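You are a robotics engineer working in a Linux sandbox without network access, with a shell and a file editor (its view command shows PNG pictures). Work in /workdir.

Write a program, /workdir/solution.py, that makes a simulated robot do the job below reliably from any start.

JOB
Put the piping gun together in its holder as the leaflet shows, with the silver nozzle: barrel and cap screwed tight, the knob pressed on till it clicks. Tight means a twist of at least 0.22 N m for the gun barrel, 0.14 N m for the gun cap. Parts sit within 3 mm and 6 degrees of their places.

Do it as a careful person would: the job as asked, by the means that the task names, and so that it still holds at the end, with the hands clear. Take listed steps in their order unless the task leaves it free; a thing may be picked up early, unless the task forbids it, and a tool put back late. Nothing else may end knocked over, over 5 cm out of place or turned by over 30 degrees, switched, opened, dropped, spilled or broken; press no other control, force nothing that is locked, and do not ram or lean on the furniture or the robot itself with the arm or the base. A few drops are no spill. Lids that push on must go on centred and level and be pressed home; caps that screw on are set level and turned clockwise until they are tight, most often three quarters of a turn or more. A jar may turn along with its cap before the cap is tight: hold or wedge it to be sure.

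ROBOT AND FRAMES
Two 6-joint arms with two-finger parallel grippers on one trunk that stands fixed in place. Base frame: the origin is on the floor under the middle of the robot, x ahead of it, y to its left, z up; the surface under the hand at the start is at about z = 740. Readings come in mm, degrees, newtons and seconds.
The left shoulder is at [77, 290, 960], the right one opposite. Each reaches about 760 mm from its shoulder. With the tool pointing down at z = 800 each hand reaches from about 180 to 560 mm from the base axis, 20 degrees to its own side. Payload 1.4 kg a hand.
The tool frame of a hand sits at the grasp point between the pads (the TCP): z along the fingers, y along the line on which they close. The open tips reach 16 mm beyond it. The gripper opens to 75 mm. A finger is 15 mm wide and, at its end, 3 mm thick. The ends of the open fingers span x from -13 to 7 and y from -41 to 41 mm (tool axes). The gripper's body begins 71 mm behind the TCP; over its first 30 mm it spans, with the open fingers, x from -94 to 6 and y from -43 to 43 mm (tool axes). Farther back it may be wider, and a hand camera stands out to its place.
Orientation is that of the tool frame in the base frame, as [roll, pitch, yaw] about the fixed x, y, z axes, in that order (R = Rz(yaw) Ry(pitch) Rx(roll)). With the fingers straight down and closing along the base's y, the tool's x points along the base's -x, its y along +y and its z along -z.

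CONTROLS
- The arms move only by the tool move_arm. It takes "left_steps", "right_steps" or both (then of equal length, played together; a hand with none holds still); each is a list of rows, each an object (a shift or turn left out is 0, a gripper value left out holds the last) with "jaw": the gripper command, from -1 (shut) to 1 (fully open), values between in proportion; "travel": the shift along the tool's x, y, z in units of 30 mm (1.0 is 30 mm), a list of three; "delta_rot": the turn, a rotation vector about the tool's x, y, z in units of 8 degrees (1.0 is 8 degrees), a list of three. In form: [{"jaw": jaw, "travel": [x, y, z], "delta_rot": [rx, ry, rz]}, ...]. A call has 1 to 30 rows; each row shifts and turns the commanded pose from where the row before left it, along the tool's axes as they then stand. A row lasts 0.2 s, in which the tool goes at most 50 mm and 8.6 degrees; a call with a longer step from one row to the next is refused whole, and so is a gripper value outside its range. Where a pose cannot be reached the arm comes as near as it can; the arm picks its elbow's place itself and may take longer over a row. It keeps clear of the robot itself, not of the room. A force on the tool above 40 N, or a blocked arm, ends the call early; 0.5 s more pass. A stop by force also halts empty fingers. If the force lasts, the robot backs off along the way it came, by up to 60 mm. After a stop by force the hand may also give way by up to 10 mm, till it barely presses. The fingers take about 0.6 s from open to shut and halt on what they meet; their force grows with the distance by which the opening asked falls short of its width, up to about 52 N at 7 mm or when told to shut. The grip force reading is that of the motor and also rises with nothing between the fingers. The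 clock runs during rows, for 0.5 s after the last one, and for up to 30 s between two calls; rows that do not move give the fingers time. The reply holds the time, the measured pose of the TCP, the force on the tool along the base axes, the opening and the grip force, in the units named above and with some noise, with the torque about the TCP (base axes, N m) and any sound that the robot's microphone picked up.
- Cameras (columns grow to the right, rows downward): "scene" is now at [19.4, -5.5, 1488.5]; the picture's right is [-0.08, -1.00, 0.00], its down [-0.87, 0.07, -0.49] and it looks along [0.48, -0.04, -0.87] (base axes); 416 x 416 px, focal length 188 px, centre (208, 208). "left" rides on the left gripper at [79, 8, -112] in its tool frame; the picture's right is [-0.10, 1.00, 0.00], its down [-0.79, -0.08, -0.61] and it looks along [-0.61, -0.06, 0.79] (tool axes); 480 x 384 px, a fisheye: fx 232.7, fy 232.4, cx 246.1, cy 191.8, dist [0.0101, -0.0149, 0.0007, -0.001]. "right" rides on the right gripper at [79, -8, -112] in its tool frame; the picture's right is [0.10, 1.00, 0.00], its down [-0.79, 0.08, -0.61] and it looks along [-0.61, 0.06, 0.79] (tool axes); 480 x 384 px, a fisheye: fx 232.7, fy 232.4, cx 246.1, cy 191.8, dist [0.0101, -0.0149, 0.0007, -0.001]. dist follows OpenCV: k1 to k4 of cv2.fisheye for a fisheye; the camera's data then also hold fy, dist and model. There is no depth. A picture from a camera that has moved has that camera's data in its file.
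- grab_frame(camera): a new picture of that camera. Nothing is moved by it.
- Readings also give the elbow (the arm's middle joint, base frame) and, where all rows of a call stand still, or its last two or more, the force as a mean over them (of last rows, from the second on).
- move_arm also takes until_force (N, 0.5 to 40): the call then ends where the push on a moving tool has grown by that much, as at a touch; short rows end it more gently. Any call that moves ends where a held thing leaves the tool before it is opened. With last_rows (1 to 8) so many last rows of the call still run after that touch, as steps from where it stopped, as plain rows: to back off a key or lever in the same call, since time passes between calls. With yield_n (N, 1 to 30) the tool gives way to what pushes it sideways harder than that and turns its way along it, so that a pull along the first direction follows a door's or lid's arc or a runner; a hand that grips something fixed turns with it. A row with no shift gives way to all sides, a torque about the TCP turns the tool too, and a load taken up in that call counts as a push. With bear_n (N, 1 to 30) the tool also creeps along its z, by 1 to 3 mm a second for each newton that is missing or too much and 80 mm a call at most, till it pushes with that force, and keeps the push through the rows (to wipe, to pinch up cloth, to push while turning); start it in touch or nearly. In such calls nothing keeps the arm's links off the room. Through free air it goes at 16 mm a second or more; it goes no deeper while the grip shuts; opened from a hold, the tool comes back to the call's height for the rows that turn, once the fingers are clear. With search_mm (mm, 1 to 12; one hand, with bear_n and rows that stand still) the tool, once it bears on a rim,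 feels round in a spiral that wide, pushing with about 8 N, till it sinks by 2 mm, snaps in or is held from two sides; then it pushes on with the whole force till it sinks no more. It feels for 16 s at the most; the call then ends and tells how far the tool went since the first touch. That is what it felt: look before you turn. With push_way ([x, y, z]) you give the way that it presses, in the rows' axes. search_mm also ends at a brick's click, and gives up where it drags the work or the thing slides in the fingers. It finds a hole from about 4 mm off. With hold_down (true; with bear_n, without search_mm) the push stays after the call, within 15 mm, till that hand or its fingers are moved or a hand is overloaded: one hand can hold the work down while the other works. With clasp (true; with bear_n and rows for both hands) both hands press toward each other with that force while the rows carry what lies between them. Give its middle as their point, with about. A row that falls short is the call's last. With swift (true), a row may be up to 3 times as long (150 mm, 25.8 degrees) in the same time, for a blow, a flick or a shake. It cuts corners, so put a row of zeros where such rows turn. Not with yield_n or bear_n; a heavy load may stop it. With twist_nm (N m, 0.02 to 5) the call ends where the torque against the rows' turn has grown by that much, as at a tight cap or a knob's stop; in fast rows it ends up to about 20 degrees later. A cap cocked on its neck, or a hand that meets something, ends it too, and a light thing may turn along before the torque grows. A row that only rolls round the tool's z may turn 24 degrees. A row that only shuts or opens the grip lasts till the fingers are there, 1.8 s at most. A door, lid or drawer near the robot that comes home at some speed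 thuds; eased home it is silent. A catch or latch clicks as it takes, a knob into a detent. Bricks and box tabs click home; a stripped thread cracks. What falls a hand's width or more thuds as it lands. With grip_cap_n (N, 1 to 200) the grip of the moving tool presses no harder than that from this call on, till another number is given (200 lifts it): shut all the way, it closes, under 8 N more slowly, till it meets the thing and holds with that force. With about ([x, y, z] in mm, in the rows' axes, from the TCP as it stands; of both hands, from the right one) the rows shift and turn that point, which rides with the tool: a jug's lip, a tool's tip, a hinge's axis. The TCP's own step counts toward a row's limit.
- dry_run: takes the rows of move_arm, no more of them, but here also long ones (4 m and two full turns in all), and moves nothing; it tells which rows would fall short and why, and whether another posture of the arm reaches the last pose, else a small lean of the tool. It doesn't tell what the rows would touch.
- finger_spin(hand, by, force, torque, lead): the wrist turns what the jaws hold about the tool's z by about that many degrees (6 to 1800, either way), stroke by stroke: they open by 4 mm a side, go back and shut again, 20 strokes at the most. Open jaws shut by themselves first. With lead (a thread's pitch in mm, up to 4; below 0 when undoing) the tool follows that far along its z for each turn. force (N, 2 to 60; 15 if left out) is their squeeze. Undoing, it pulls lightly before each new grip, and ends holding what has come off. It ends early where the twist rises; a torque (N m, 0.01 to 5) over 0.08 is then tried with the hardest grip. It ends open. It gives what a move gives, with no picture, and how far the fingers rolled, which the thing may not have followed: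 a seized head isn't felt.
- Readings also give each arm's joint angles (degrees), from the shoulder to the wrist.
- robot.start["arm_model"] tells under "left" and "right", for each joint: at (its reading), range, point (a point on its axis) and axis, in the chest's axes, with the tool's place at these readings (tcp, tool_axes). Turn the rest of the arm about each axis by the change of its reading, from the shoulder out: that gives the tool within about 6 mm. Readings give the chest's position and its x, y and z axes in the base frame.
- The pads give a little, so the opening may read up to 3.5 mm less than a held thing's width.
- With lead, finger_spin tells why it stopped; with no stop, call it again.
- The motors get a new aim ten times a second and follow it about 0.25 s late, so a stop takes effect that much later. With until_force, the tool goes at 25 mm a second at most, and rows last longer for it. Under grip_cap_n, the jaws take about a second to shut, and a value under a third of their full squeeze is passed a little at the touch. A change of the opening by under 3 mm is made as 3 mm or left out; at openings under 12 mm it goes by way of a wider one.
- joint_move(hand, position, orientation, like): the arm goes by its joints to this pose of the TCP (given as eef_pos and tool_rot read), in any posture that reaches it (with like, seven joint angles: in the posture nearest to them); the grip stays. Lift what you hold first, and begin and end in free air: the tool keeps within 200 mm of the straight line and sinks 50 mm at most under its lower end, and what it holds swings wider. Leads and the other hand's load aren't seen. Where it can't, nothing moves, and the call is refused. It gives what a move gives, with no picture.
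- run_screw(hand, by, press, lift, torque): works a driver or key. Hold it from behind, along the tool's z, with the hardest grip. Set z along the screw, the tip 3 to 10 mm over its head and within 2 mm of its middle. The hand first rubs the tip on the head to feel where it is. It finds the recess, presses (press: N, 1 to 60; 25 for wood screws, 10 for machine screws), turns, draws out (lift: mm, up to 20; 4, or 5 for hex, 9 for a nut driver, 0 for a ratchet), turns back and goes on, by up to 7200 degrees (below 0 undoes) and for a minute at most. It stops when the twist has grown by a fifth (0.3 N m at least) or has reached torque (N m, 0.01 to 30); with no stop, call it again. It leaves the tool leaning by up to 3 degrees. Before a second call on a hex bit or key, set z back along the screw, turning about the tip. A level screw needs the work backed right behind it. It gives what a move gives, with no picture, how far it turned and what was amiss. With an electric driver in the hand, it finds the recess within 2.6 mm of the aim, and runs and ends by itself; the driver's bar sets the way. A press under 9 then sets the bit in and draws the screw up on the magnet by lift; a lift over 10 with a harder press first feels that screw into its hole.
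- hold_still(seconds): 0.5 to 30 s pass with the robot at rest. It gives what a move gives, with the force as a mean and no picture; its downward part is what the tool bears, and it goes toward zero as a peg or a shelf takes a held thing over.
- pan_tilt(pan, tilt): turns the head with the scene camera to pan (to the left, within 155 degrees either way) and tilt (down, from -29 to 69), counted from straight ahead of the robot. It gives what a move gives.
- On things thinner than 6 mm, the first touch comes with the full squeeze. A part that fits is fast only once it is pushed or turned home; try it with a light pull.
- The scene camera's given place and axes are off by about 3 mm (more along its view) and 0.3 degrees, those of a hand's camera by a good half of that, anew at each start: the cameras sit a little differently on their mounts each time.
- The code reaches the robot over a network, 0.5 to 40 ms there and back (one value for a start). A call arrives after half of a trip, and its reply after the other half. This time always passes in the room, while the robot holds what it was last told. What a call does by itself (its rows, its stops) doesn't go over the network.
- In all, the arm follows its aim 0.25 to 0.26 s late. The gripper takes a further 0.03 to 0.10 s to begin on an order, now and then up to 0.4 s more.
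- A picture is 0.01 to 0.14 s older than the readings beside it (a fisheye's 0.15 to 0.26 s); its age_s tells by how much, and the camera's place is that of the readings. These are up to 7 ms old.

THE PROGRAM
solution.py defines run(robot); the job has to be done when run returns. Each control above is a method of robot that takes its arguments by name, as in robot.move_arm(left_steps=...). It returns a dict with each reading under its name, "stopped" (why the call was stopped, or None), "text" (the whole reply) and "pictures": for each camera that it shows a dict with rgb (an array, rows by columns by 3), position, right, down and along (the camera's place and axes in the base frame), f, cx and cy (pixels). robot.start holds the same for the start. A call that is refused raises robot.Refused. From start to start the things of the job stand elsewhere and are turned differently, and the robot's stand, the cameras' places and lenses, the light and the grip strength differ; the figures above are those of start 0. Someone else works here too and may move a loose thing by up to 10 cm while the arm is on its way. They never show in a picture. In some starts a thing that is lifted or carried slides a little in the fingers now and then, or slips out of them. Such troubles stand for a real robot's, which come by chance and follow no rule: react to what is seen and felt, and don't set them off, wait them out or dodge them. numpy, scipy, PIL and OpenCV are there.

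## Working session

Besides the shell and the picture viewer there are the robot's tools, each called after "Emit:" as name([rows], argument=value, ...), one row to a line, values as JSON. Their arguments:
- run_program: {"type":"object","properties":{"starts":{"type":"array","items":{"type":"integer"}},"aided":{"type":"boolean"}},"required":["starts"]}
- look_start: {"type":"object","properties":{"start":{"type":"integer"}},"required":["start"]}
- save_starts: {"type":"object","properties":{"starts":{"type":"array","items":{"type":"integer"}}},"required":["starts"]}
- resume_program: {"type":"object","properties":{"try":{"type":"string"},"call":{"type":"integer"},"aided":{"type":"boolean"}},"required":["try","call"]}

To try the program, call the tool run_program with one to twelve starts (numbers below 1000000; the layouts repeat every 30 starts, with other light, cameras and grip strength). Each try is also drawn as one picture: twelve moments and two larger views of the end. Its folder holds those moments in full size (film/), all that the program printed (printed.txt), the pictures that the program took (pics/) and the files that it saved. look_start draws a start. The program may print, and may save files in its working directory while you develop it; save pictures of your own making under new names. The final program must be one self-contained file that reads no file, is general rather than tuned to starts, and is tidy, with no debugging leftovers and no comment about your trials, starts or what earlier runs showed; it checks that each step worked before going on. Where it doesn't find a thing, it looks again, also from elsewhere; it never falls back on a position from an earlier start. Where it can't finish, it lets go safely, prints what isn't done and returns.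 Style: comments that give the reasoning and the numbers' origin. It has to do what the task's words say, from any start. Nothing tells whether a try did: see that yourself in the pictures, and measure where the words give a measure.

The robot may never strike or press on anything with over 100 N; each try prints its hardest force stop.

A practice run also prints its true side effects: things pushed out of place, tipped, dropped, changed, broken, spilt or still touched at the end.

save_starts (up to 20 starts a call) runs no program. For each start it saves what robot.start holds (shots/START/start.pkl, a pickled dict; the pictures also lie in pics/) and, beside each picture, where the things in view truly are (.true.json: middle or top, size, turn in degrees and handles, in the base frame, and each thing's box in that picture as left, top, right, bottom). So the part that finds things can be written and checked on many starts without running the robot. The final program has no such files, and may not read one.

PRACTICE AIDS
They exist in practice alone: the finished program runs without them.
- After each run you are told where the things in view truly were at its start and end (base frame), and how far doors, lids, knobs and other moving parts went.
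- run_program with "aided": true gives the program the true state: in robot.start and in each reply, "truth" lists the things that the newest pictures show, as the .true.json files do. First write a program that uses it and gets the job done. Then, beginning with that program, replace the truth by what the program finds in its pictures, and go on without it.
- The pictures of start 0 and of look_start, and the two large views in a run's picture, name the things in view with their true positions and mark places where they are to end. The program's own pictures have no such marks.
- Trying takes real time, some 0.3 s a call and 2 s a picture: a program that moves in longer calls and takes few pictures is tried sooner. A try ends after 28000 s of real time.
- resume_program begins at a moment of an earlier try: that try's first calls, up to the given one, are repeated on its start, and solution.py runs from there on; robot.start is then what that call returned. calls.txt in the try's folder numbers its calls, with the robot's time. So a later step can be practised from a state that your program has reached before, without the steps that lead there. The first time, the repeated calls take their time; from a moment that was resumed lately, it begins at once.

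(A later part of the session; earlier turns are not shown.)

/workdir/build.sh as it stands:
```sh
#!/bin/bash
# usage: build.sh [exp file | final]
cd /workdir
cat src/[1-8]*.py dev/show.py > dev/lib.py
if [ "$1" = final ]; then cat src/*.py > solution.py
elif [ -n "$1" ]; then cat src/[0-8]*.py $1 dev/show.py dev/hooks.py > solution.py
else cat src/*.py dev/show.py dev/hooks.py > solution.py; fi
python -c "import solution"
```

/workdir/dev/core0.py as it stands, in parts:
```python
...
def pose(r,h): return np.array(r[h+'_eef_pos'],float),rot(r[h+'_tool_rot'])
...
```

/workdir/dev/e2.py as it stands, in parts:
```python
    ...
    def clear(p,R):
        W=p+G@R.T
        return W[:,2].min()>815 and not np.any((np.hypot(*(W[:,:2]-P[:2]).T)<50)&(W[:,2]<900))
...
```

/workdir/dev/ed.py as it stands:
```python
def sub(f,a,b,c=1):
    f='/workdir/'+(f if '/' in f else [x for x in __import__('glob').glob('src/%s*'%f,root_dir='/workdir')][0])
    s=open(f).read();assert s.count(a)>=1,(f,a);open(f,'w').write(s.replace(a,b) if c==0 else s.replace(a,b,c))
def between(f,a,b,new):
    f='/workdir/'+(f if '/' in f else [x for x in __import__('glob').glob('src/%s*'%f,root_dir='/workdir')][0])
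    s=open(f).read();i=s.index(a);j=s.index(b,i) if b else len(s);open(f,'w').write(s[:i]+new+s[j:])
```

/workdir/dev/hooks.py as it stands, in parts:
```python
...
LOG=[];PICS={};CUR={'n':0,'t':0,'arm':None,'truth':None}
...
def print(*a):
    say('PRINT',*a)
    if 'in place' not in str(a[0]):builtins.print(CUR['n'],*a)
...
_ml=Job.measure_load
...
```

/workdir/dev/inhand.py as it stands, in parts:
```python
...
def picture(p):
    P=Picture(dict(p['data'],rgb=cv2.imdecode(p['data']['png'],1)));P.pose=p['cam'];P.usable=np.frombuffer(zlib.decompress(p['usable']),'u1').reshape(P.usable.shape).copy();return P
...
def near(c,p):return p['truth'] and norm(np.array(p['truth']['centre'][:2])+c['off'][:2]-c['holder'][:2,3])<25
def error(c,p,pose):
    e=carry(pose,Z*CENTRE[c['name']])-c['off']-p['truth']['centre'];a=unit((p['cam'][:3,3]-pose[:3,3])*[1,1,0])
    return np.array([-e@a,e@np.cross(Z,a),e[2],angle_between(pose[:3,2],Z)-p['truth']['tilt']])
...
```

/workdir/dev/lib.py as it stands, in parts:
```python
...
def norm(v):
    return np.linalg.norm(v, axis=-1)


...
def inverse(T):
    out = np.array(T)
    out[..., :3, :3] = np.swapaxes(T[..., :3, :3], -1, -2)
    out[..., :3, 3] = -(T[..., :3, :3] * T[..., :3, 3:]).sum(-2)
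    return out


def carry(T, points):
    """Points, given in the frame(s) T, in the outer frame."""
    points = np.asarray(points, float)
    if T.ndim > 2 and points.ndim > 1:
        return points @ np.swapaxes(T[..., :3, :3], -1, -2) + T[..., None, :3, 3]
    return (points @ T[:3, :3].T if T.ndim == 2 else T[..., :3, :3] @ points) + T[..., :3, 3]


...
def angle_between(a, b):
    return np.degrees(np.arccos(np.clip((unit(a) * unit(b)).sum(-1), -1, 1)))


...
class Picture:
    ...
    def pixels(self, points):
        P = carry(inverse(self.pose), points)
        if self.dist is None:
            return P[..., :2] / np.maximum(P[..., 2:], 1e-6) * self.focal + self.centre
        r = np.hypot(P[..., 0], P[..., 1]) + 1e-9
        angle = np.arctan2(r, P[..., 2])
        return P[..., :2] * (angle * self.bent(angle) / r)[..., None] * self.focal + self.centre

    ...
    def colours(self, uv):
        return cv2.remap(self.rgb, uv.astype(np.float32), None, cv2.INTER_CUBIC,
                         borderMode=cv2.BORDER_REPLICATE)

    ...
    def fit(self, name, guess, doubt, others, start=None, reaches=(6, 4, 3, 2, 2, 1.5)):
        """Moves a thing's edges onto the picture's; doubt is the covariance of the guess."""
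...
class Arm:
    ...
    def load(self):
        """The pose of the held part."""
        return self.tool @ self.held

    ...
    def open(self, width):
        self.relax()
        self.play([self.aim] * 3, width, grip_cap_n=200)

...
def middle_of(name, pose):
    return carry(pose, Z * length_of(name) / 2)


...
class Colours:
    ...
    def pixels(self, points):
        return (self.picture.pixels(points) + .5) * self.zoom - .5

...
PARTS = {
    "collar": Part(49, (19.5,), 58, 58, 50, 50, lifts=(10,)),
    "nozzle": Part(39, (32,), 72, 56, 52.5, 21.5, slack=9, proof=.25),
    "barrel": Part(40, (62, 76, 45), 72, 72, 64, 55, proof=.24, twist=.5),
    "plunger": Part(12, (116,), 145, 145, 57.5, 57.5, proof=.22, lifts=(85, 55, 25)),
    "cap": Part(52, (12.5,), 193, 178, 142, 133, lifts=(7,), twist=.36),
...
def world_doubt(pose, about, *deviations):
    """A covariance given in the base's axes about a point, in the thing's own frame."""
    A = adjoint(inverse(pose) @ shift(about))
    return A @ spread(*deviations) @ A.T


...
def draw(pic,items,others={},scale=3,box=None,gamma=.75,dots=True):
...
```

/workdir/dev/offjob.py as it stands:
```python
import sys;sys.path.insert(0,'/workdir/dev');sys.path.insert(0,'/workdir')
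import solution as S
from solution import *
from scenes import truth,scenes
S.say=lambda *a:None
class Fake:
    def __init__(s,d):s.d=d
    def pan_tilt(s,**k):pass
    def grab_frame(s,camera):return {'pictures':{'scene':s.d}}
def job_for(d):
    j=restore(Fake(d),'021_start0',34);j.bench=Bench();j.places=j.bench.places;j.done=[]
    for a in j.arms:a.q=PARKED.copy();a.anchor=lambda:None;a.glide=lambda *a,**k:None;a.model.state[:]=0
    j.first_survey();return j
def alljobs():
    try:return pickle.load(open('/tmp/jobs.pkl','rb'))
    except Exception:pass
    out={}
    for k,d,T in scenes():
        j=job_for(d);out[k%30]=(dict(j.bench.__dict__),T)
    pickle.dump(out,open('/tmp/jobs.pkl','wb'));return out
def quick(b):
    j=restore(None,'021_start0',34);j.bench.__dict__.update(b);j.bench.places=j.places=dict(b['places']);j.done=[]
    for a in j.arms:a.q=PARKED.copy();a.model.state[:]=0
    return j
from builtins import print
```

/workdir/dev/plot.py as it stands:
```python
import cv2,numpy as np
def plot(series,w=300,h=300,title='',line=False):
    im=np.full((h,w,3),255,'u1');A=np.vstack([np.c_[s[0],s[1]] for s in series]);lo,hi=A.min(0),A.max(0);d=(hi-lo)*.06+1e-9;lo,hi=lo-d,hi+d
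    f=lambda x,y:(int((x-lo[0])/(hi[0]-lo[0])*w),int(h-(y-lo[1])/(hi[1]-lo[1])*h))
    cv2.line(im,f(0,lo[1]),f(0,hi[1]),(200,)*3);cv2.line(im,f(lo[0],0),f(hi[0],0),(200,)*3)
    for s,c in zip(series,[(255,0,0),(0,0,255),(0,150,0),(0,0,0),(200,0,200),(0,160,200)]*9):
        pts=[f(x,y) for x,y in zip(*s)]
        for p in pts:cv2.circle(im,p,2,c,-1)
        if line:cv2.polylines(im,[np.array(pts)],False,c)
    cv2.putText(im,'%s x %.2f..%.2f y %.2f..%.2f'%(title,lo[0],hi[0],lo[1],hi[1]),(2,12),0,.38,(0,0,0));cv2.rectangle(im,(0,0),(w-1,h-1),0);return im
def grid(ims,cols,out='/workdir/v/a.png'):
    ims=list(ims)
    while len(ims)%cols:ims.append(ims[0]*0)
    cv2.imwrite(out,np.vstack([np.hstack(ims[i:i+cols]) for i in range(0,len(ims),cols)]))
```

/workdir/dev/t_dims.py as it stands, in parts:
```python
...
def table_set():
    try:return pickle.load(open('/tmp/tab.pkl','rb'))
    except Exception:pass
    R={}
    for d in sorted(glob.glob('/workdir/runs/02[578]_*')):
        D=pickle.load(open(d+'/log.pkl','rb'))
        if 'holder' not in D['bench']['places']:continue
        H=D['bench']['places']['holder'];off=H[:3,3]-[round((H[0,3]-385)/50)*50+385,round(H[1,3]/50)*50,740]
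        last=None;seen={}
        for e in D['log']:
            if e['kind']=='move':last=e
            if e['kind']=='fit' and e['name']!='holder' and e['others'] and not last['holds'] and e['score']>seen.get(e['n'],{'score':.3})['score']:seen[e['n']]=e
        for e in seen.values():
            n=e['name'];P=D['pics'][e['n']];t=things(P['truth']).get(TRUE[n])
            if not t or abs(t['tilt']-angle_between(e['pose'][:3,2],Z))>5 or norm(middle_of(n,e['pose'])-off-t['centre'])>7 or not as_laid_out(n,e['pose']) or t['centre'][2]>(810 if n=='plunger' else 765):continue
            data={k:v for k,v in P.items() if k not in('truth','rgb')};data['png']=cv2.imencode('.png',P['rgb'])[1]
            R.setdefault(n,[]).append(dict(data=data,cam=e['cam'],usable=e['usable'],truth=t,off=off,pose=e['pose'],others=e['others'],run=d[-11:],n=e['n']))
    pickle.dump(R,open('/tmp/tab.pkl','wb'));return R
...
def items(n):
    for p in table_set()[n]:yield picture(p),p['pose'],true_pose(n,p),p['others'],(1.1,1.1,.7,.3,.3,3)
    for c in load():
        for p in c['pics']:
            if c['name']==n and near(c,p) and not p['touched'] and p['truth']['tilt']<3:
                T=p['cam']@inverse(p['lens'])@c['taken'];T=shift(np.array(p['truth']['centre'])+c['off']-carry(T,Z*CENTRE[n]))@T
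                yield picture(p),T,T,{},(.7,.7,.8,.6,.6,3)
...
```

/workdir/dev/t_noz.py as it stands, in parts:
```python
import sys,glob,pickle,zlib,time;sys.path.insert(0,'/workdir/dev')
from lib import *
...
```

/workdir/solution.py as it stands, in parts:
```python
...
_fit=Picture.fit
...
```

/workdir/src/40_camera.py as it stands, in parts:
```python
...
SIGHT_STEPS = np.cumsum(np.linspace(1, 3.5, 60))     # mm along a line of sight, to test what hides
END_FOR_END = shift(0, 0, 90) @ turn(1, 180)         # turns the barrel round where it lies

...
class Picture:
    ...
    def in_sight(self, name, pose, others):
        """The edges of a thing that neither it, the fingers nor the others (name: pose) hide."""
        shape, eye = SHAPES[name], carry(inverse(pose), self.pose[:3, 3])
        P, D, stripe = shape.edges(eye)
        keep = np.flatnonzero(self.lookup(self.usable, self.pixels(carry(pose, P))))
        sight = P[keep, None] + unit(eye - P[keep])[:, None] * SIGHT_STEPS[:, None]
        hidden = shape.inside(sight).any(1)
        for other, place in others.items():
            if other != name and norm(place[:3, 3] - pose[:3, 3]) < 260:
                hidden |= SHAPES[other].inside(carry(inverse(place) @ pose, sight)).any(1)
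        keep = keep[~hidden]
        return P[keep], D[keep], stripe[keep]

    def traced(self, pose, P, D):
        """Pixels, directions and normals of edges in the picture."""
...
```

```bash
cd /workdir && cat > dev/fits2.py <<'E'
# every fit of a name in the pictures
import sys,pickle,zlib;sys.path.insert(0,'/workdir/dev')
from lib import *
from plot import grid as G
r,ns=sys.argv[1].split(':');name=sys.argv[2];box=int(sys.argv[3]);D=pickle.load(open('/workdir/runs/'+r.replace('.','_start')+'/log.pkl','rb'));ims=[]
for n in map(int,ns.split(',')):
  F=[f for f in D['log'] if f['kind']=='fit' and f['n']==n and f['name']==name]
  for k,f in enumerate(F+F[:1]):
    p=Picture(D['pics'][n]);p.pose=f['cam'];p.usable=np.frombuffer(zlib.decompress(f['usable']),'u1').reshape(p.usable.shape)
    im=draw(p,[(name,f['pose'])],f['others'],560/box,box,dots=k<len(F));cv2.putText(im,'%d %.2f'%(n,f['score']),(4,16),0,.5,(0,255,255),1);ims.append(cv2.resize(im,(560,560)))
G(ims,3)
E
python dev/fits2.py 029.98:191,260 barrel 230
```

```text
(no output)
```

View /workdir/v/a.png

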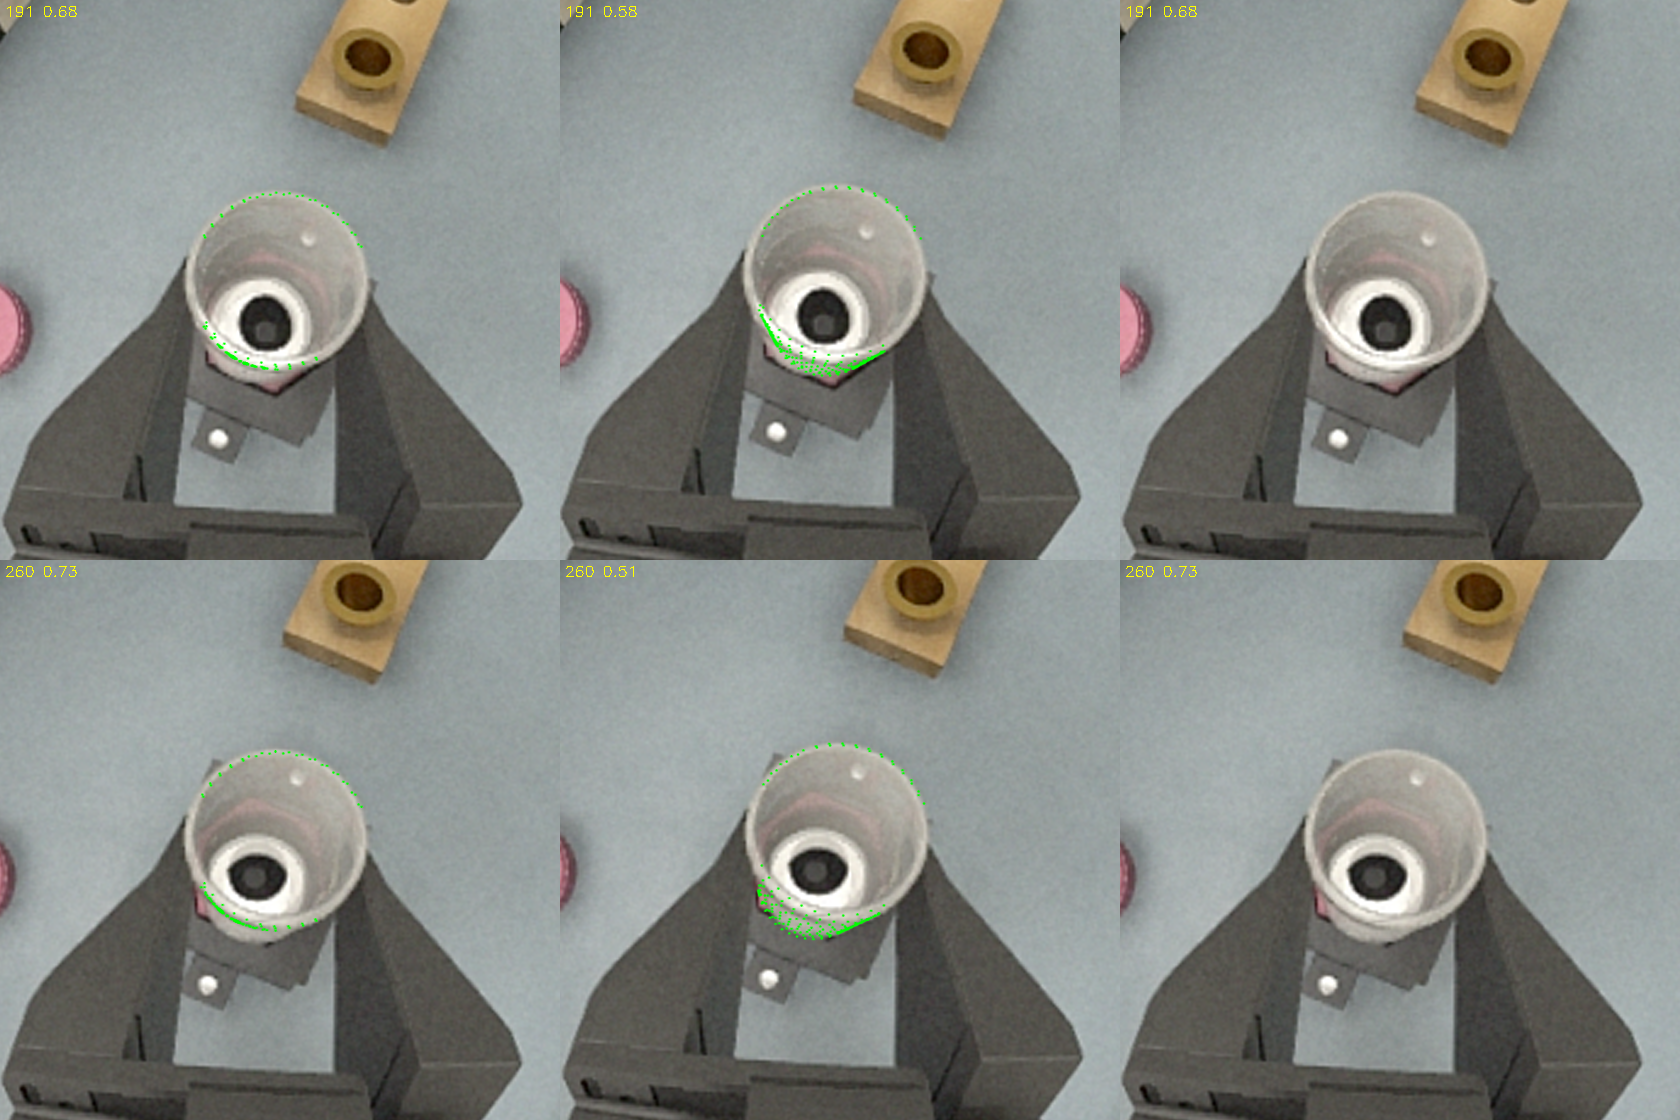

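```bash
cd /workdir/dev && sed -i "s/runs\/02\[578\]_\*/runs\/02[5789]_*/" t_dims.py && rm /tmp/tab.pkl && python inhand.py >/dev/null; python - <<'E'
from t_dims import *
its=[x for x in items('barrel') if not x[3]]
its.sort(key=lambda x:angle_between(x[0].pose[:3,3]-carry(x[2],90*Z),x[2][:3,2]))
print([int(angle_between(x[0].pose[:3,3]-carry(x[2],90*Z),x[2][:3,2])) for x in its])
out=[]
for P,start,true,others,sd in [its[k] for k in (0,1,3,5,8,14)]:
    # radial x z plane strip: rectified floor view at z=3
    f=P.fit('barrel',true,world_doubt(true,middle_of('barrel',true),1,1,2,.2,.2,1),{},start,reaches=(2,1.5,1.5))
    row=[]
    for z in (3,89.5):
        g=np.stack(np.meshgrid(np.arange(-25,25,1/6),np.arange(-25,25,1/6)),-1);Q=np.dstack([g,np.full(g.shape[:2],z)])
        im=P.colours(P.pixels(carry(f.pose,Q.reshape(-1,3)).reshape(Q.shape)));im=np.clip(im,0,255).astype('u1').copy()
        for r in (10,13,17,20):
            for a in range(0,360,15):cv2.circle(im,(int(150+6*r*np.cos(np.radians(a))),int(150+6*r*np.sin(np.radians(a)))),1,(255,0,0),-1)
        row.append(im)
    out.append(np.vstack(row))
cv2.imwrite('/workdir/v/a.png',np.hstack(out)[...,::-1])
E
```

```text
[13, 26, 26, 36, 36, 37, 37, 38, 38, 38, 38, 38, 39, 39, 47, 94, 94, 94, 94, 103, 103, 103, 103, 103, 103, 103, 104, 104, 104, 112, 112, 112, 112, 113, 113, 113, 113, 113, 113, 113, 113, 113, 113, 113, 113, 114, 114, 117, 117, 118, 118, 121, 121, 121, 121, 121, 122, 122, 122, 122, 122, 123, 123, 123, 123, 123, 123, 123, 123, 127, 128, 128, 128, 128, 128]
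```

View /workdir/v/a.png

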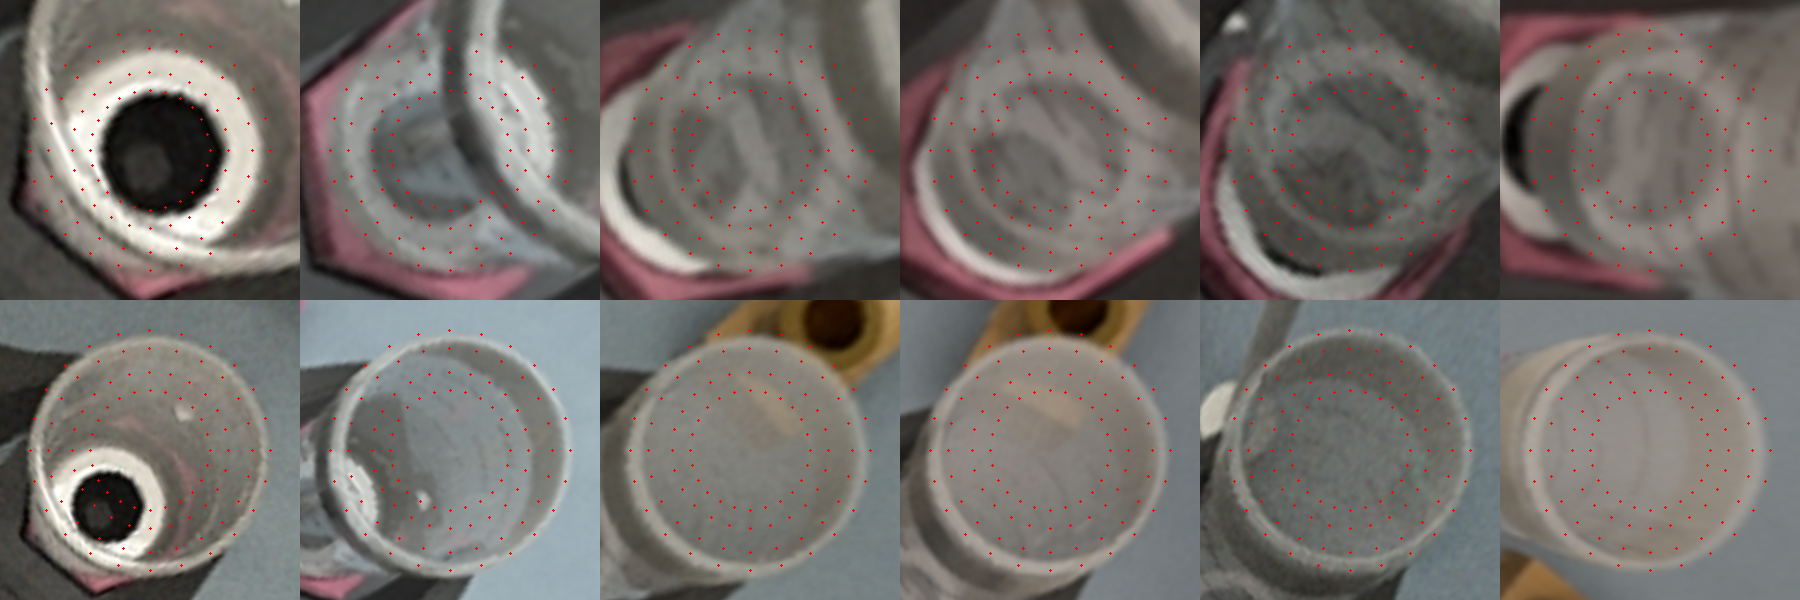

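```bash
cd /workdir && cat > dev/t_load2.py <<'E'
from inhand import *
D=load();np.set_printoptions(precision=1,suppress=True)
class A_:
    def has(s,n):return True
    @property
    def model(s):return s
    def lens(s):return s.L
def test(names=PARTS,verbose=True,show=None):
    for name in names:
        E=[];Sc=[];I=[];T=[];TI=[]
        for c in D:
            if c['name']!=name:continue
            a=A_();a.holds=name;a.taken=a.held=c['taken']
            for p in c['pics']:
                a.L=p['lens'];P=picture(p);S.LOG.clear();S._ml(None,a,P);pose=P.pose@inverse(a.L)@a.held
                Sc.append((round(max(f['score'] for f in S.LOG),2),c['run'],p['n']))
                if near(c,p) and p['truth']['tilt']<90:
                    e=error(c,p,pose);(T if p['touched'] else E).append(e);(TI if p['touched'] else I).append((c['run'],p['n']))
                    if show==c['run']:print('     ',p['n'],e,Sc[-1][0])
        E=np.array(E);print('%-8s'%name,'mean',E.mean(0),'sd',E.std(0),'max',abs(E).max(0),'touched max',np.abs(T).max(0) if T else '','score %.2f'%np.mean([s[0] for s in Sc]))
        if verbose:print('    low',sorted(Sc)[:4],'worst',[(I[k],E[k]) for k in np.argsort(-norm(E[:,[0,1,3]]))[:3]])
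if __name__=='__main__':
    S.CUR['quiet']=True
    test(sys.argv[1:] or PARTS,show='029.98' if sys.argv[1:]==['barrel'] else None)
E
cd dev; python t_load2.py > /tmp/before.txt; cat /tmp/before.txt | cut -c1-260; python t_load2.py barrel | head -6
cd ..; cp src/40_camera.py /tmp/40_camera.bak; PYTHONPATH=dev python - <<'E'
from ed import *
sub('40','''        keep = keep[~hidden]
        return''','''        keep = keep[~hidden]
        # Seen end on, the edges of a side crowd into a few pixels; there they count only once.
        keep = keep[np.unique(np.round(self.pixels(carry(pose, P[keep])) / CELL) @ (1, 1e4), return_index=True)[1]]
        return''')
sub('40','END_FOR_END =','CELL = 2\nEND_FOR_END =')
E
./build.sh; cd dev; python t_load2.py | cut -c1-260;  python t_load2.py barrel | head -6
```

```text
collar   mean [-0.5 -0.   0.1  0. ] sd [0.6 0.3 0.6 0.7] max [2.7 0.9 3.6 3.9] touched max  score 0.69
    low [(0.47, '027.61', 64), (0.47, '028.74', 65), (0.5, '028.78', 63), (0.51, '025.14', 48)] worst [(('025.13', 49), array([-1. ,  0.2,  3.6, -3.9])), (('029.86', 67), array([-2.7,  0.1,  0.7,  1.2])), (('029.86', 70), array([-2.5, -0. ,  0.2, -0.9]))]
nozzle   mean [-0.8  0.1  0.2  0. ] sd [0.7 0.3 0.5 0.7] max [2.1 0.9 2.2 3.4] touched max  score 0.76
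    low [(0.32, '028.84', 193), (0.47, '027.61', 169), (0.47, '028.84', 127), (0.52, '028.84', 130)] worst [(('028.84', 200), array([-0.5,  0.3,  1. ,  3.4])), (('027.61', 173), array([-0.9, -0.1,  0.3, -2.3])), (('029.98', 147), array([-2.1,  0.6,  0.1,  0.4]
barrel   mean [-0.1  0.1 -1.2  0.4] sd [1.1 0.5 1.2 1.1] max [5.4 1.7 4.8 4.2] touched max [2.7 1.2 4.  4.7] score 0.56
    low [(0.11, '028.79', 157), (0.4, '027.63', 239), (0.42, '028.74', 191), (0.42, '028.74', 194)] worst [(('029.102', 181), array([-5.4,  0.1, -4.8,  4.2])), (('029.103', 172), array([-3.3,  0. , -3.4,  3.7])), (('029.115', 170), array([ 2.3,  0.8, -2.2, -3.
plunger  mean [ 0.5  0.2 -0.3 -0.2] sd [0.9 0.5 1.1 0.5] max [2.1 1.3 3.5 1.9] touched max [2.1 1.2 1.6 4. ] score 0.66
    low [(0.31, '027.62', 438), (0.31, '027.63', 451), (0.37, '027.62', 441), (0.47, '027.61', 445)] worst [(('025.5', 316), array([ 1.9,  0.9, -0.3,  1. ])), (('025.4', 311), array([ 2.1,  0.7, -1.2, -0.4])), (('028.80', 342), array([ 2. , -0.5, -1.7, -0.8]))
cap      mean [ 0.3  0.2 -0.6 -0. ] sd [0.5 0.4 0.5 0.4] max [1.8 1.1 1.4 1. ] touched max [0.5 0.8 0.6 0.5] score 0.84
    low [(0.57, '027.61', 558), (0.62, '025.5', 354), (0.62, '028.84', 481), (0.64, '028.74', 444)] worst [(('025.5', 357), array([ 1.8,  0.4,  0.6, -0.9])), (('025.8', 392), array([1.1, 0.3, 0.3, 0.7])), (('028.74', 451), array([ 1.2, -0.2, -1. , -0.7]))]
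sleeve   mean [-0.1  0.1 -1.  -0.1] sd [0.6 0.4 0.7 0.6] max [2.  1.2 2.4 2.2] touched max [0.5 0.7 1.5 0.6] score 0.69
    low [(0.49, '025.4', 541), (0.51, '025.3', 502), (0.51, '029.89', 547), (0.51, '029.89', 550)] worst [(('025.3', 614), array([-0.8,  0. , -1.9, -2.2])), (('025.3', 612), array([-1.1,  0.7, -2.1, -1.9])), (('027.60', 740), array([ 2. , -0.1, -0.6, -0.1]))]
knob     mean [-0.5  0.1 -0.2 -0.1] sd [0.7 0.5 0.5 0.6] max [2.8 1.3 1.2 1.6] touched max  score 0.63
    low [(0.41, '028.74', 673), (0.41, '029.89', 598), (0.42, '029.89', 601), (0.46, '027.63', 832)] worst [(('027.61', 935), array([-2.8,  0.5, -0.7,  1.6])), (('028.80', 618), array([-2.3,  1.3,  0.1, -0.5])), (('027.61', 932), array([-2.4,  1.1, -0.9,  0.2]
      188 [ 2.3  1.7 -0.6  1.8] 0.74
      191 [ 1.2  1.4  0.3 -0.1] 0.69
      194 [ 1.7  0.6  0.4 -3.1] 0.72
      227 [ 2.7 -0.8  0.7 -3.5] 0.77
      260 [ 2.2 -1.2  0.7 -4.7] 0.74
barrel   mean [-0.1  0.1 -1.2  0.4] sd [1.1 0.5 1.2 1.1] max [5.4 1.7 4.8 4.2] touched max [2.7 1.2 4.  4.7] score 0.56
collar   mean [-0.5 -0.   0.1 -0. ] sd [0.7 0.3 0.6 0.7] max [3.7 0.9 3.6 3.9] touched max  score 0.70
    low [(0.38, '027.61', 64), (0.48, '028.74', 65), (0.49, '029.89', 64), (0.5, '029.89', 67)] worst [(('025.13', 49), array([-1. ,  0.2,  3.6, -3.9])), (('029.86', 67), array([-3.7, -0.3,  1. ,  1.3])), (('029.86', 70), array([-3.7, -0.5,  0.6, -0.7]))]
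nozzle   mean [-0.8  0.1  0.2  0.1] sd [0.7 0.3 0.5 0.5] max [2.1 0.9 2.3 1. ] touched max  score 0.77
    low [(0.35, '028.84', 193), (0.4, '027.61', 169), (0.5, '028.84', 127), (0.5, '028.84', 200)] worst [(('029.98', 147), array([-2.1,  0.6,  0.2,  0.5])), (('029.100', 115), array([-2.1, -0.1,  1.1,  0.3])), (('025.10', 92), array([-1.9,  0.6,  1.3,  0.5]))]
barrel   mean [-0.2  0.  -1.2  0.5] sd [0.7 0.5 1.3 0.6] max [1.8 1.7 6.  2. ] touched max [1.6 1.  4.2 1.5] score 0.60
    low [(0.1, '028.79', 157), (0.38, '027.63', 239), (0.39, '028.74', 191), (0.41, '027.64', 243)] worst [(('029.87', 166), array([-1.6, -0.8, -1.7,  1.8])), (('028.85', 191), array([ 1.7,  1.2, -4.2, -1. ])), (('028.83', 174), array([ 1.8,  0.5, -3.4,  1.1])
plunger  mean [ 0.4  0.2 -0.2 -0.1] sd [0.9 0.5 1.  0.5] max [2.7 1.3 3.5 1.5] touched max [2.2 1.2 1.7 4.1] score 0.69
    low [(0.28, '027.62', 438), (0.3, '027.63', 451), (0.33, '027.62', 441), (0.47, '027.60', 449)] worst [(('025.5', 316), array([ 2.7,  0.8, -1.8,  0.5])), (('025.4', 311), array([ 2.1,  0.7, -1.2, -0.4])), (('029.115', 343), array([-1.3,  0.7, -0.2, -1.5]))
cap      mean [ 0.2  0.2 -0.6 -0. ] sd [0.6 0.4 0.5 0.4] max [1.7 1.  1.4 1. ] touched max [0.6 0.9 0.6 0.5] score 0.85
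    low [(0.58, '027.61', 558), (0.62, '028.84', 481), (0.63, '025.5', 354), (0.63, '028.74', 444)] worst [(('025.5', 357), array([ 1.7,  0.4,  0.6, -0.9])), (('025.10', 335), array([-1.2,  0.6,  0.7,  1. ])), (('025.8', 392), array([1.2, 0.3, 0.3, 0.8]))]
sleeve   mean [-0.2  0.1 -1.  -0.1] sd [0.7 0.4 0.8 0.6] max [2.1 1.1 2.4 2.2] touched max [0.9 0.8 1.5 0.6] score 0.71
    low [(0.48, '025.4', 541), (0.5, '025.3', 502), (0.51, '029.89', 543), (0.53, '027.63', 722)] worst [(('025.3', 614), array([-0.8,  0.1, -1.9, -2.2])), (('025.3', 612), array([-1.1,  0.6, -2.1, -1.7])), (('027.60', 740), array([ 2.1, -0.2, -0.6, -0.2]))]
knob     mean [-0.6  0.1 -0.2 -0.1] sd [0.8 0.5 0.5 0.6] max [3.  1.3 1.2 1.6] touched max  score 0.63
    low [(0.39, '028.74', 673), (0.39, '029.89', 598), (0.4, '029.89', 601), (0.43, '027.63', 832)] worst [(('027.61', 935), array([-2.8,  0.5, -0.7,  1.6])), (('027.63', 836), array([-3. ,  0.2, -0.9, -1.2])), (('027.63', 839), array([-2.7, -0.9, -0.8, -1.2])
      188 [-0.1  0.3 -1.   0.5] 0.64
      191 [-0.8  1.7 -1.2 -0.7] 0.58
      194 [-0.4  0.5 -0.7  0.7] 0.65
      227 [-0.4 -0.4  3.2 -0.6] 0.68
      260 [-0.9 -0.3  2.9 -0.8] 0.69
barrel   mean [-0.2  0.  -1.2  0.5] sd [0.7 0.5 1.3 0.6] max [1.8 1.7 6.  2. ] touched max [1.6 1.  4.2 1.5] score 0.60
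```

```bash
cd /workdir && ls dev | tr '\n' ' '; cat > dev/t_refit.py <<'E'
# refit logged fits with the present code: score and pose changes
import sys,pickle,glob,zlib,collections;sys.path.insert(0,'/workdir')
import solution as S
from solution import *
from builtins import print
S.say=lambda *a:None;S.CUR['quiet']=True;np.set_printoptions(precision=2,suppress=True)
R=collections.defaultdict(list)
for d in sorted(glob.glob('/workdir/runs/'+sys.argv[1]+'_*')):
    D=pickle.load(open(d+'/log.pkl','rb'));B={};last=None;recs={e['n'] for e in D['log'] if e['kind']=='rec'};H=D['bench']['places']['holder']
    for e in D['log']:
        if e['kind']=='fit' and e['others'] and e['score']>B.get((e['n'],e['name']),{'score':-1})['score']:B[e['n'],e['name']]=e
    for (n,name),e in B.items():
        P=Picture(D['pics'][n]);P.pose=e['cam'];P.usable=np.frombuffer(zlib.decompress(e['usable']),'u1').reshape(P.usable.shape).copy()
        f=S._fit(P,name,e['guess'],e['doubt'],e['others'],e['pose'],(3,2,2,1.5))
        kind='gun' if norm((e['pose']-H)[:2,3])<10 else 'rec' if n in recs else 'pick'
        R[name,kind].append((e['score'],f.score,norm(middle_of(name,f.pose)-middle_of(name,e['pose'])),d[-11:],n))
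for k,v in sorted(R.items()):
    a=np.array([x[:3] for x in v]);print(k,len(v),'old',np.sort(a[:,0])[:4],'new',np.sort(a[:,1])[:4],'mean %.2f %.2f'%(a[:,0].mean(),a[:,1].mean()),'moved p50 %.2f max %.1f'%(np.median(a[:,2]),a[:,2].max()))
E
python dev/t_refit.py 029; python dev/fits2.py 029.86:67,70 collar 200
```

```text
G.pkl ba0.py cal1.py cal2.py cal3.py cal4.py cal5.py cal6.py cal7.py cal8.py core0.py e1.py e2.py e3.py ed.py fing.py fits.py fits2.py g.pkl hooks.py inhand.py lib.py mont.py moves.py off.py offjob.py plot.py rows.pkl scenes.py show.py sinks.py steps.py t7.py t_bar.py t_coh.py t_dbg.py t_depth.py t_dims.py t_empty.py t_empty2.py t_feas.py t_feas2.py t_load.py t_load2.py t_mouth.py t_noz.py t_park.py t_rec.py t_rec2.py t_refit.py t_refit2.py t_route.py t_self.py t_self2.py t_self3.py t_survey.py t_sv2.py t_tab.py t_tmp.py t_why2.py vis0.py why.py ('barrel', 'gun') 25 old [0.36 0.37 0.43 0.44] new [0.35 0.36 0.41 0.42] mean 0.49 0.53 moved p50 0.21 max 2.3
('barrel', 'pick') 25 old [0.35 0.35 0.37 0.38] new [0.39 0.41 0.41 0.42] mean 0.45 0.48 moved p50 0.09 max 0.4
('barrel', 'rec') 14 old [0.27 0.33 0.33 0.34] new [0.31 0.35 0.36 0.37] mean 0.41 0.39 moved p50 0.13 max 0.6
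('cap', 'gun') 24 old [0.63 0.69 0.69 0.7 ] new [0.64 0.69 0.69 0.69] mean 0.79 0.78 moved p50 0.11 max 0.2
('cap', 'pick') 24 old [0.52 0.56 0.56 0.6 ] new [0.52 0.57 0.57 0.63] mean 0.69 0.71 moved p50 0.09 max 0.3
('cap', 'rec') 12 old [0.79 0.8  0.81 0.82] new [0.81 0.82 0.82 0.83] mean 0.85 0.87 moved p50 0.20 max 0.6
('collar', 'gun') 12 old [0.58 0.6  0.61 0.62] new [0.61 0.61 0.63 0.65] mean 0.70 0.73 moved p50 0.05 max 0.4
('collar', 'pick') 26 old [0.45 0.46 0.48 0.48] new [0.44 0.47 0.48 0.5 ] mean 0.66 0.68 moved p50 0.06 max 3.0
('collar', 'rec') 13 old [0.46 0.54 0.54 0.55] new [0.55 0.58 0.59 0.61] mean 0.59 0.64 moved p50 0.30 max 1.1
('holder', 'gun') 462 old [0. 0. 0. 0.] new [0. 0. 0. 0.] mean 0.63 0.66 moved p50 0.03 max 0.3
('holder', 'pick') 13 old [0.54 0.54 0.57 0.61] new [0.57 0.58 0.61 0.66] mean 0.64 0.68 moved p50 0.05 max 0.2
('knob', 'gun') 24 old [0.5  0.59 0.62 0.63] new [0.43 0.54 0.56 0.57] mean 0.68 0.64 moved p50 0.19 max 0.5
('knob', 'pick') 28 old [0.41 0.48 0.52 0.54] new [0.42 0.5  0.54 0.54] mean 0.67 0.67 moved p50 0.18 max 0.5
('knob', 'rec') 14 old [0.61 0.63 0.65 0.66] new [0.6  0.64 0.65 0.67] mean 0.77 0.76 moved p50 0.29 max 0.6
('nozzle', 'gun') 12 old [0.61 0.7  0.7  0.72] new [0.61 0.69 0.7  0.71] mean 0.78 0.77 moved p50 0.02 max 0.1
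('nozzle', 'pick') 24 old [0.55 0.58 0.6  0.62] new [0.57 0.61 0.64 0.65] mean 0.69 0.74 moved p50 0.22 max 0.5
('nozzle', 'rec') 12 old [0.76 0.83 0.93 0.98] new [0.8  0.8  0.93 0.97] mean 0.96 0.96 moved p50 0.16 max 0.6
('plunger', 'gun') 12 old [0.3  0.44 0.45 0.47] new [0.33 0.43 0.46 0.46] mean 0.54 0.55 moved p50 0.03 max 0.1
('plunger', 'pick') 24 old [0.55 0.57 0.62 0.62] new [0.56 0.57 0.64 0.66] mean 0.71 0.74 moved p50 0.07 max 0.3
('plunger', 'rec') 12 old [0.44 0.48 0.62 0.63] new [0.68 0.69 0.7  0.73] mean 0.63 0.76 moved p50 0.08 max 2.0
('sleeve', 'gun') 12 old [0.6  0.63 0.65 0.65] new [0.59 0.6  0.63 0.63] mean 0.68 0.66 moved p50 0.15 max 0.3
('sleeve', 'pick') 26 old [0.   0.11 0.55 0.59] new [0.   0.12 0.59 0.61] mean 0.65 0.69 moved p50 0.19 max 1.1
('sleeve', 'rec') 14 old [0.65 0.65 0.7  0.73] new [0.68 0.73 0.76 0.81] mean 0.82 0.84 moved p50 0.37 max 0.7
```

View /workdir/v/a.png

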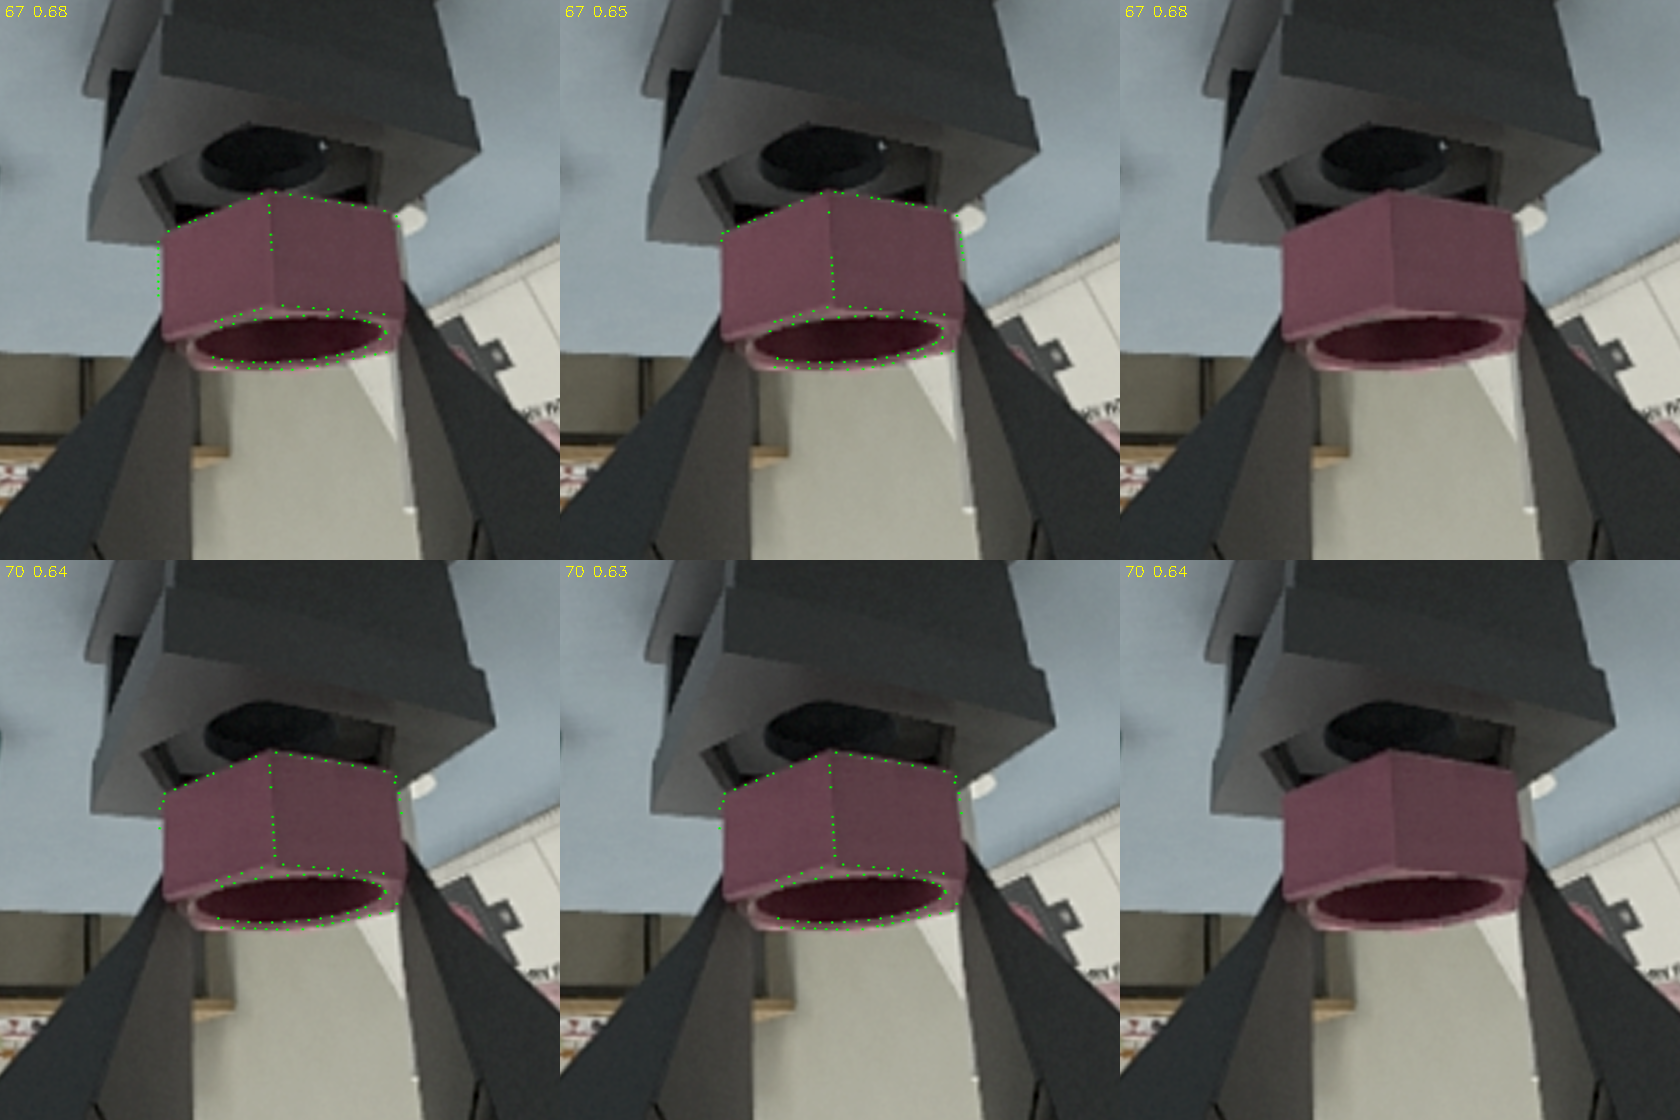

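```bash
cd /workdir && cat dev/t_empty.py dev/t_empty2.py dev/t_rec2.py
```

```text
from offjob import *
import glob,re
for d in sorted(glob.glob('/workdir/runs/025_start*')):
    D=pickle.load(open(d+'/log.pkl','rb'));out=[];last={}
    for f in D['log']:
        if f['kind']=='fit' and f['name']!='holder' and f['others'] and norm((f['pose']-f['others']['holder'])[:2,3])<20 and f['score']>.35:last[f['name']]=f
    for name,nxt in zip(PARTS,list(PARTS)[1:]):
        if name not in last:continue
        f=last[name];p=Picture(D['pics'][f['n']]);p.pose=f['cam'];p.usable=np.frombuffer(zlib.decompress(f['usable']),'u1').reshape(p.usable.shape)
        O=dict(f['others']);O[name]=f['pose'];part=PARTS[nxt];h=np.arange(part.seat-3,(part.rest if part.twist else part.seat)+10)
        st=p.best_of(nxt,O['holder']@shift(np.outer(h,Z)),O)[1];r=p.fit(nxt,st,world_doubt(st,middle_of(nxt,st),.7,.7,1.5,1.5,1.5,3),O,reaches=(3,2,2,1.5))
        out.append('%s %.2f(%.0f)'%(nxt[:3],r.score,r.pose[2,3]-740-part.seat))
    print(d[-7:],*out)
from offjob import *
import glob,re
for d in sorted(glob.glob('/workdir/runs/025_start*')):
    D=pickle.load(open(d+'/log.pkl','rb'));out=[];last={}
    for f in D['log']:
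        if f['kind']=='fit' and f['name'] in('collar','nozzle') and f['others'] and norm((f['pose']-f['others']['holder'])[:2,3])<20 and f['score']>.35:last[f['name']]=f
    for name,f in last.items():
        p=Picture(D['pics'][f['n']]);p.pose=f['cam'];p.usable=np.frombuffer(zlib.decompress(f['usable']),'u1').reshape(p.usable.shape)
        O=dict(f['others']);O[name]=f['pose'];T=O['holder']@shift(0,0,21.5)
        P=p.in_sight('nozzle',T,O)[0];P=P[np.abs(norm(P[:,:2])-19.5)<.1]*(.87,.87,1)
        C=O["holder"]@shift(0,0,50);fl,rim=(p.ring(C,r,z)@(1,-1,0) for r,z in((17,4.5),(22.7,22)));out.append("%s %.2f"%(name,np.percentile(fl,20)/np.median(rim)))
    print(d[-7:],*out)
from offjob import *
from plot import grid as G
ims=[]
for a in sys.argv[1:]:
  r,ns=a.split(':');D=pickle.load(open('/workdir/runs/'+r.replace('.','_start')+'/log.pkl','rb'));j=quick(D['bench'])
  for n in map(int,ns.split(',')):
    f=max([f for f in D['log'] if f['kind']=='fit' and f['n']==n],key=lambda f:f['score']);name=f['name']
    p=Picture(D['pics'][n]);p.pose=f['cam'];p.usable=np.frombuffer(zlib.decompress(f['usable']),'u1').reshape(p.usable.shape)
    j.places.clear();j.places.update(f['others']);j.done=list(PARTS)[:list(PARTS).index(name)];S.LOG.clear()
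    q=j.recognise(p,name,middle_of(name,f['others'][name]));b=max(S.LOG[1:],key=lambda x:x['score']);q2=b['pose'] if q is None else q
    im=cv2.resize(draw(p,[(name,q2)],f['others'],2,150),(300,300));cv2.putText(im,'%s %d %.2f %s'%(r,n,b['score'],'none' if q is None else 'ok'),(4,16),0,.5,(0,255,255),1);ims.append(im)
G(ims,5)
```

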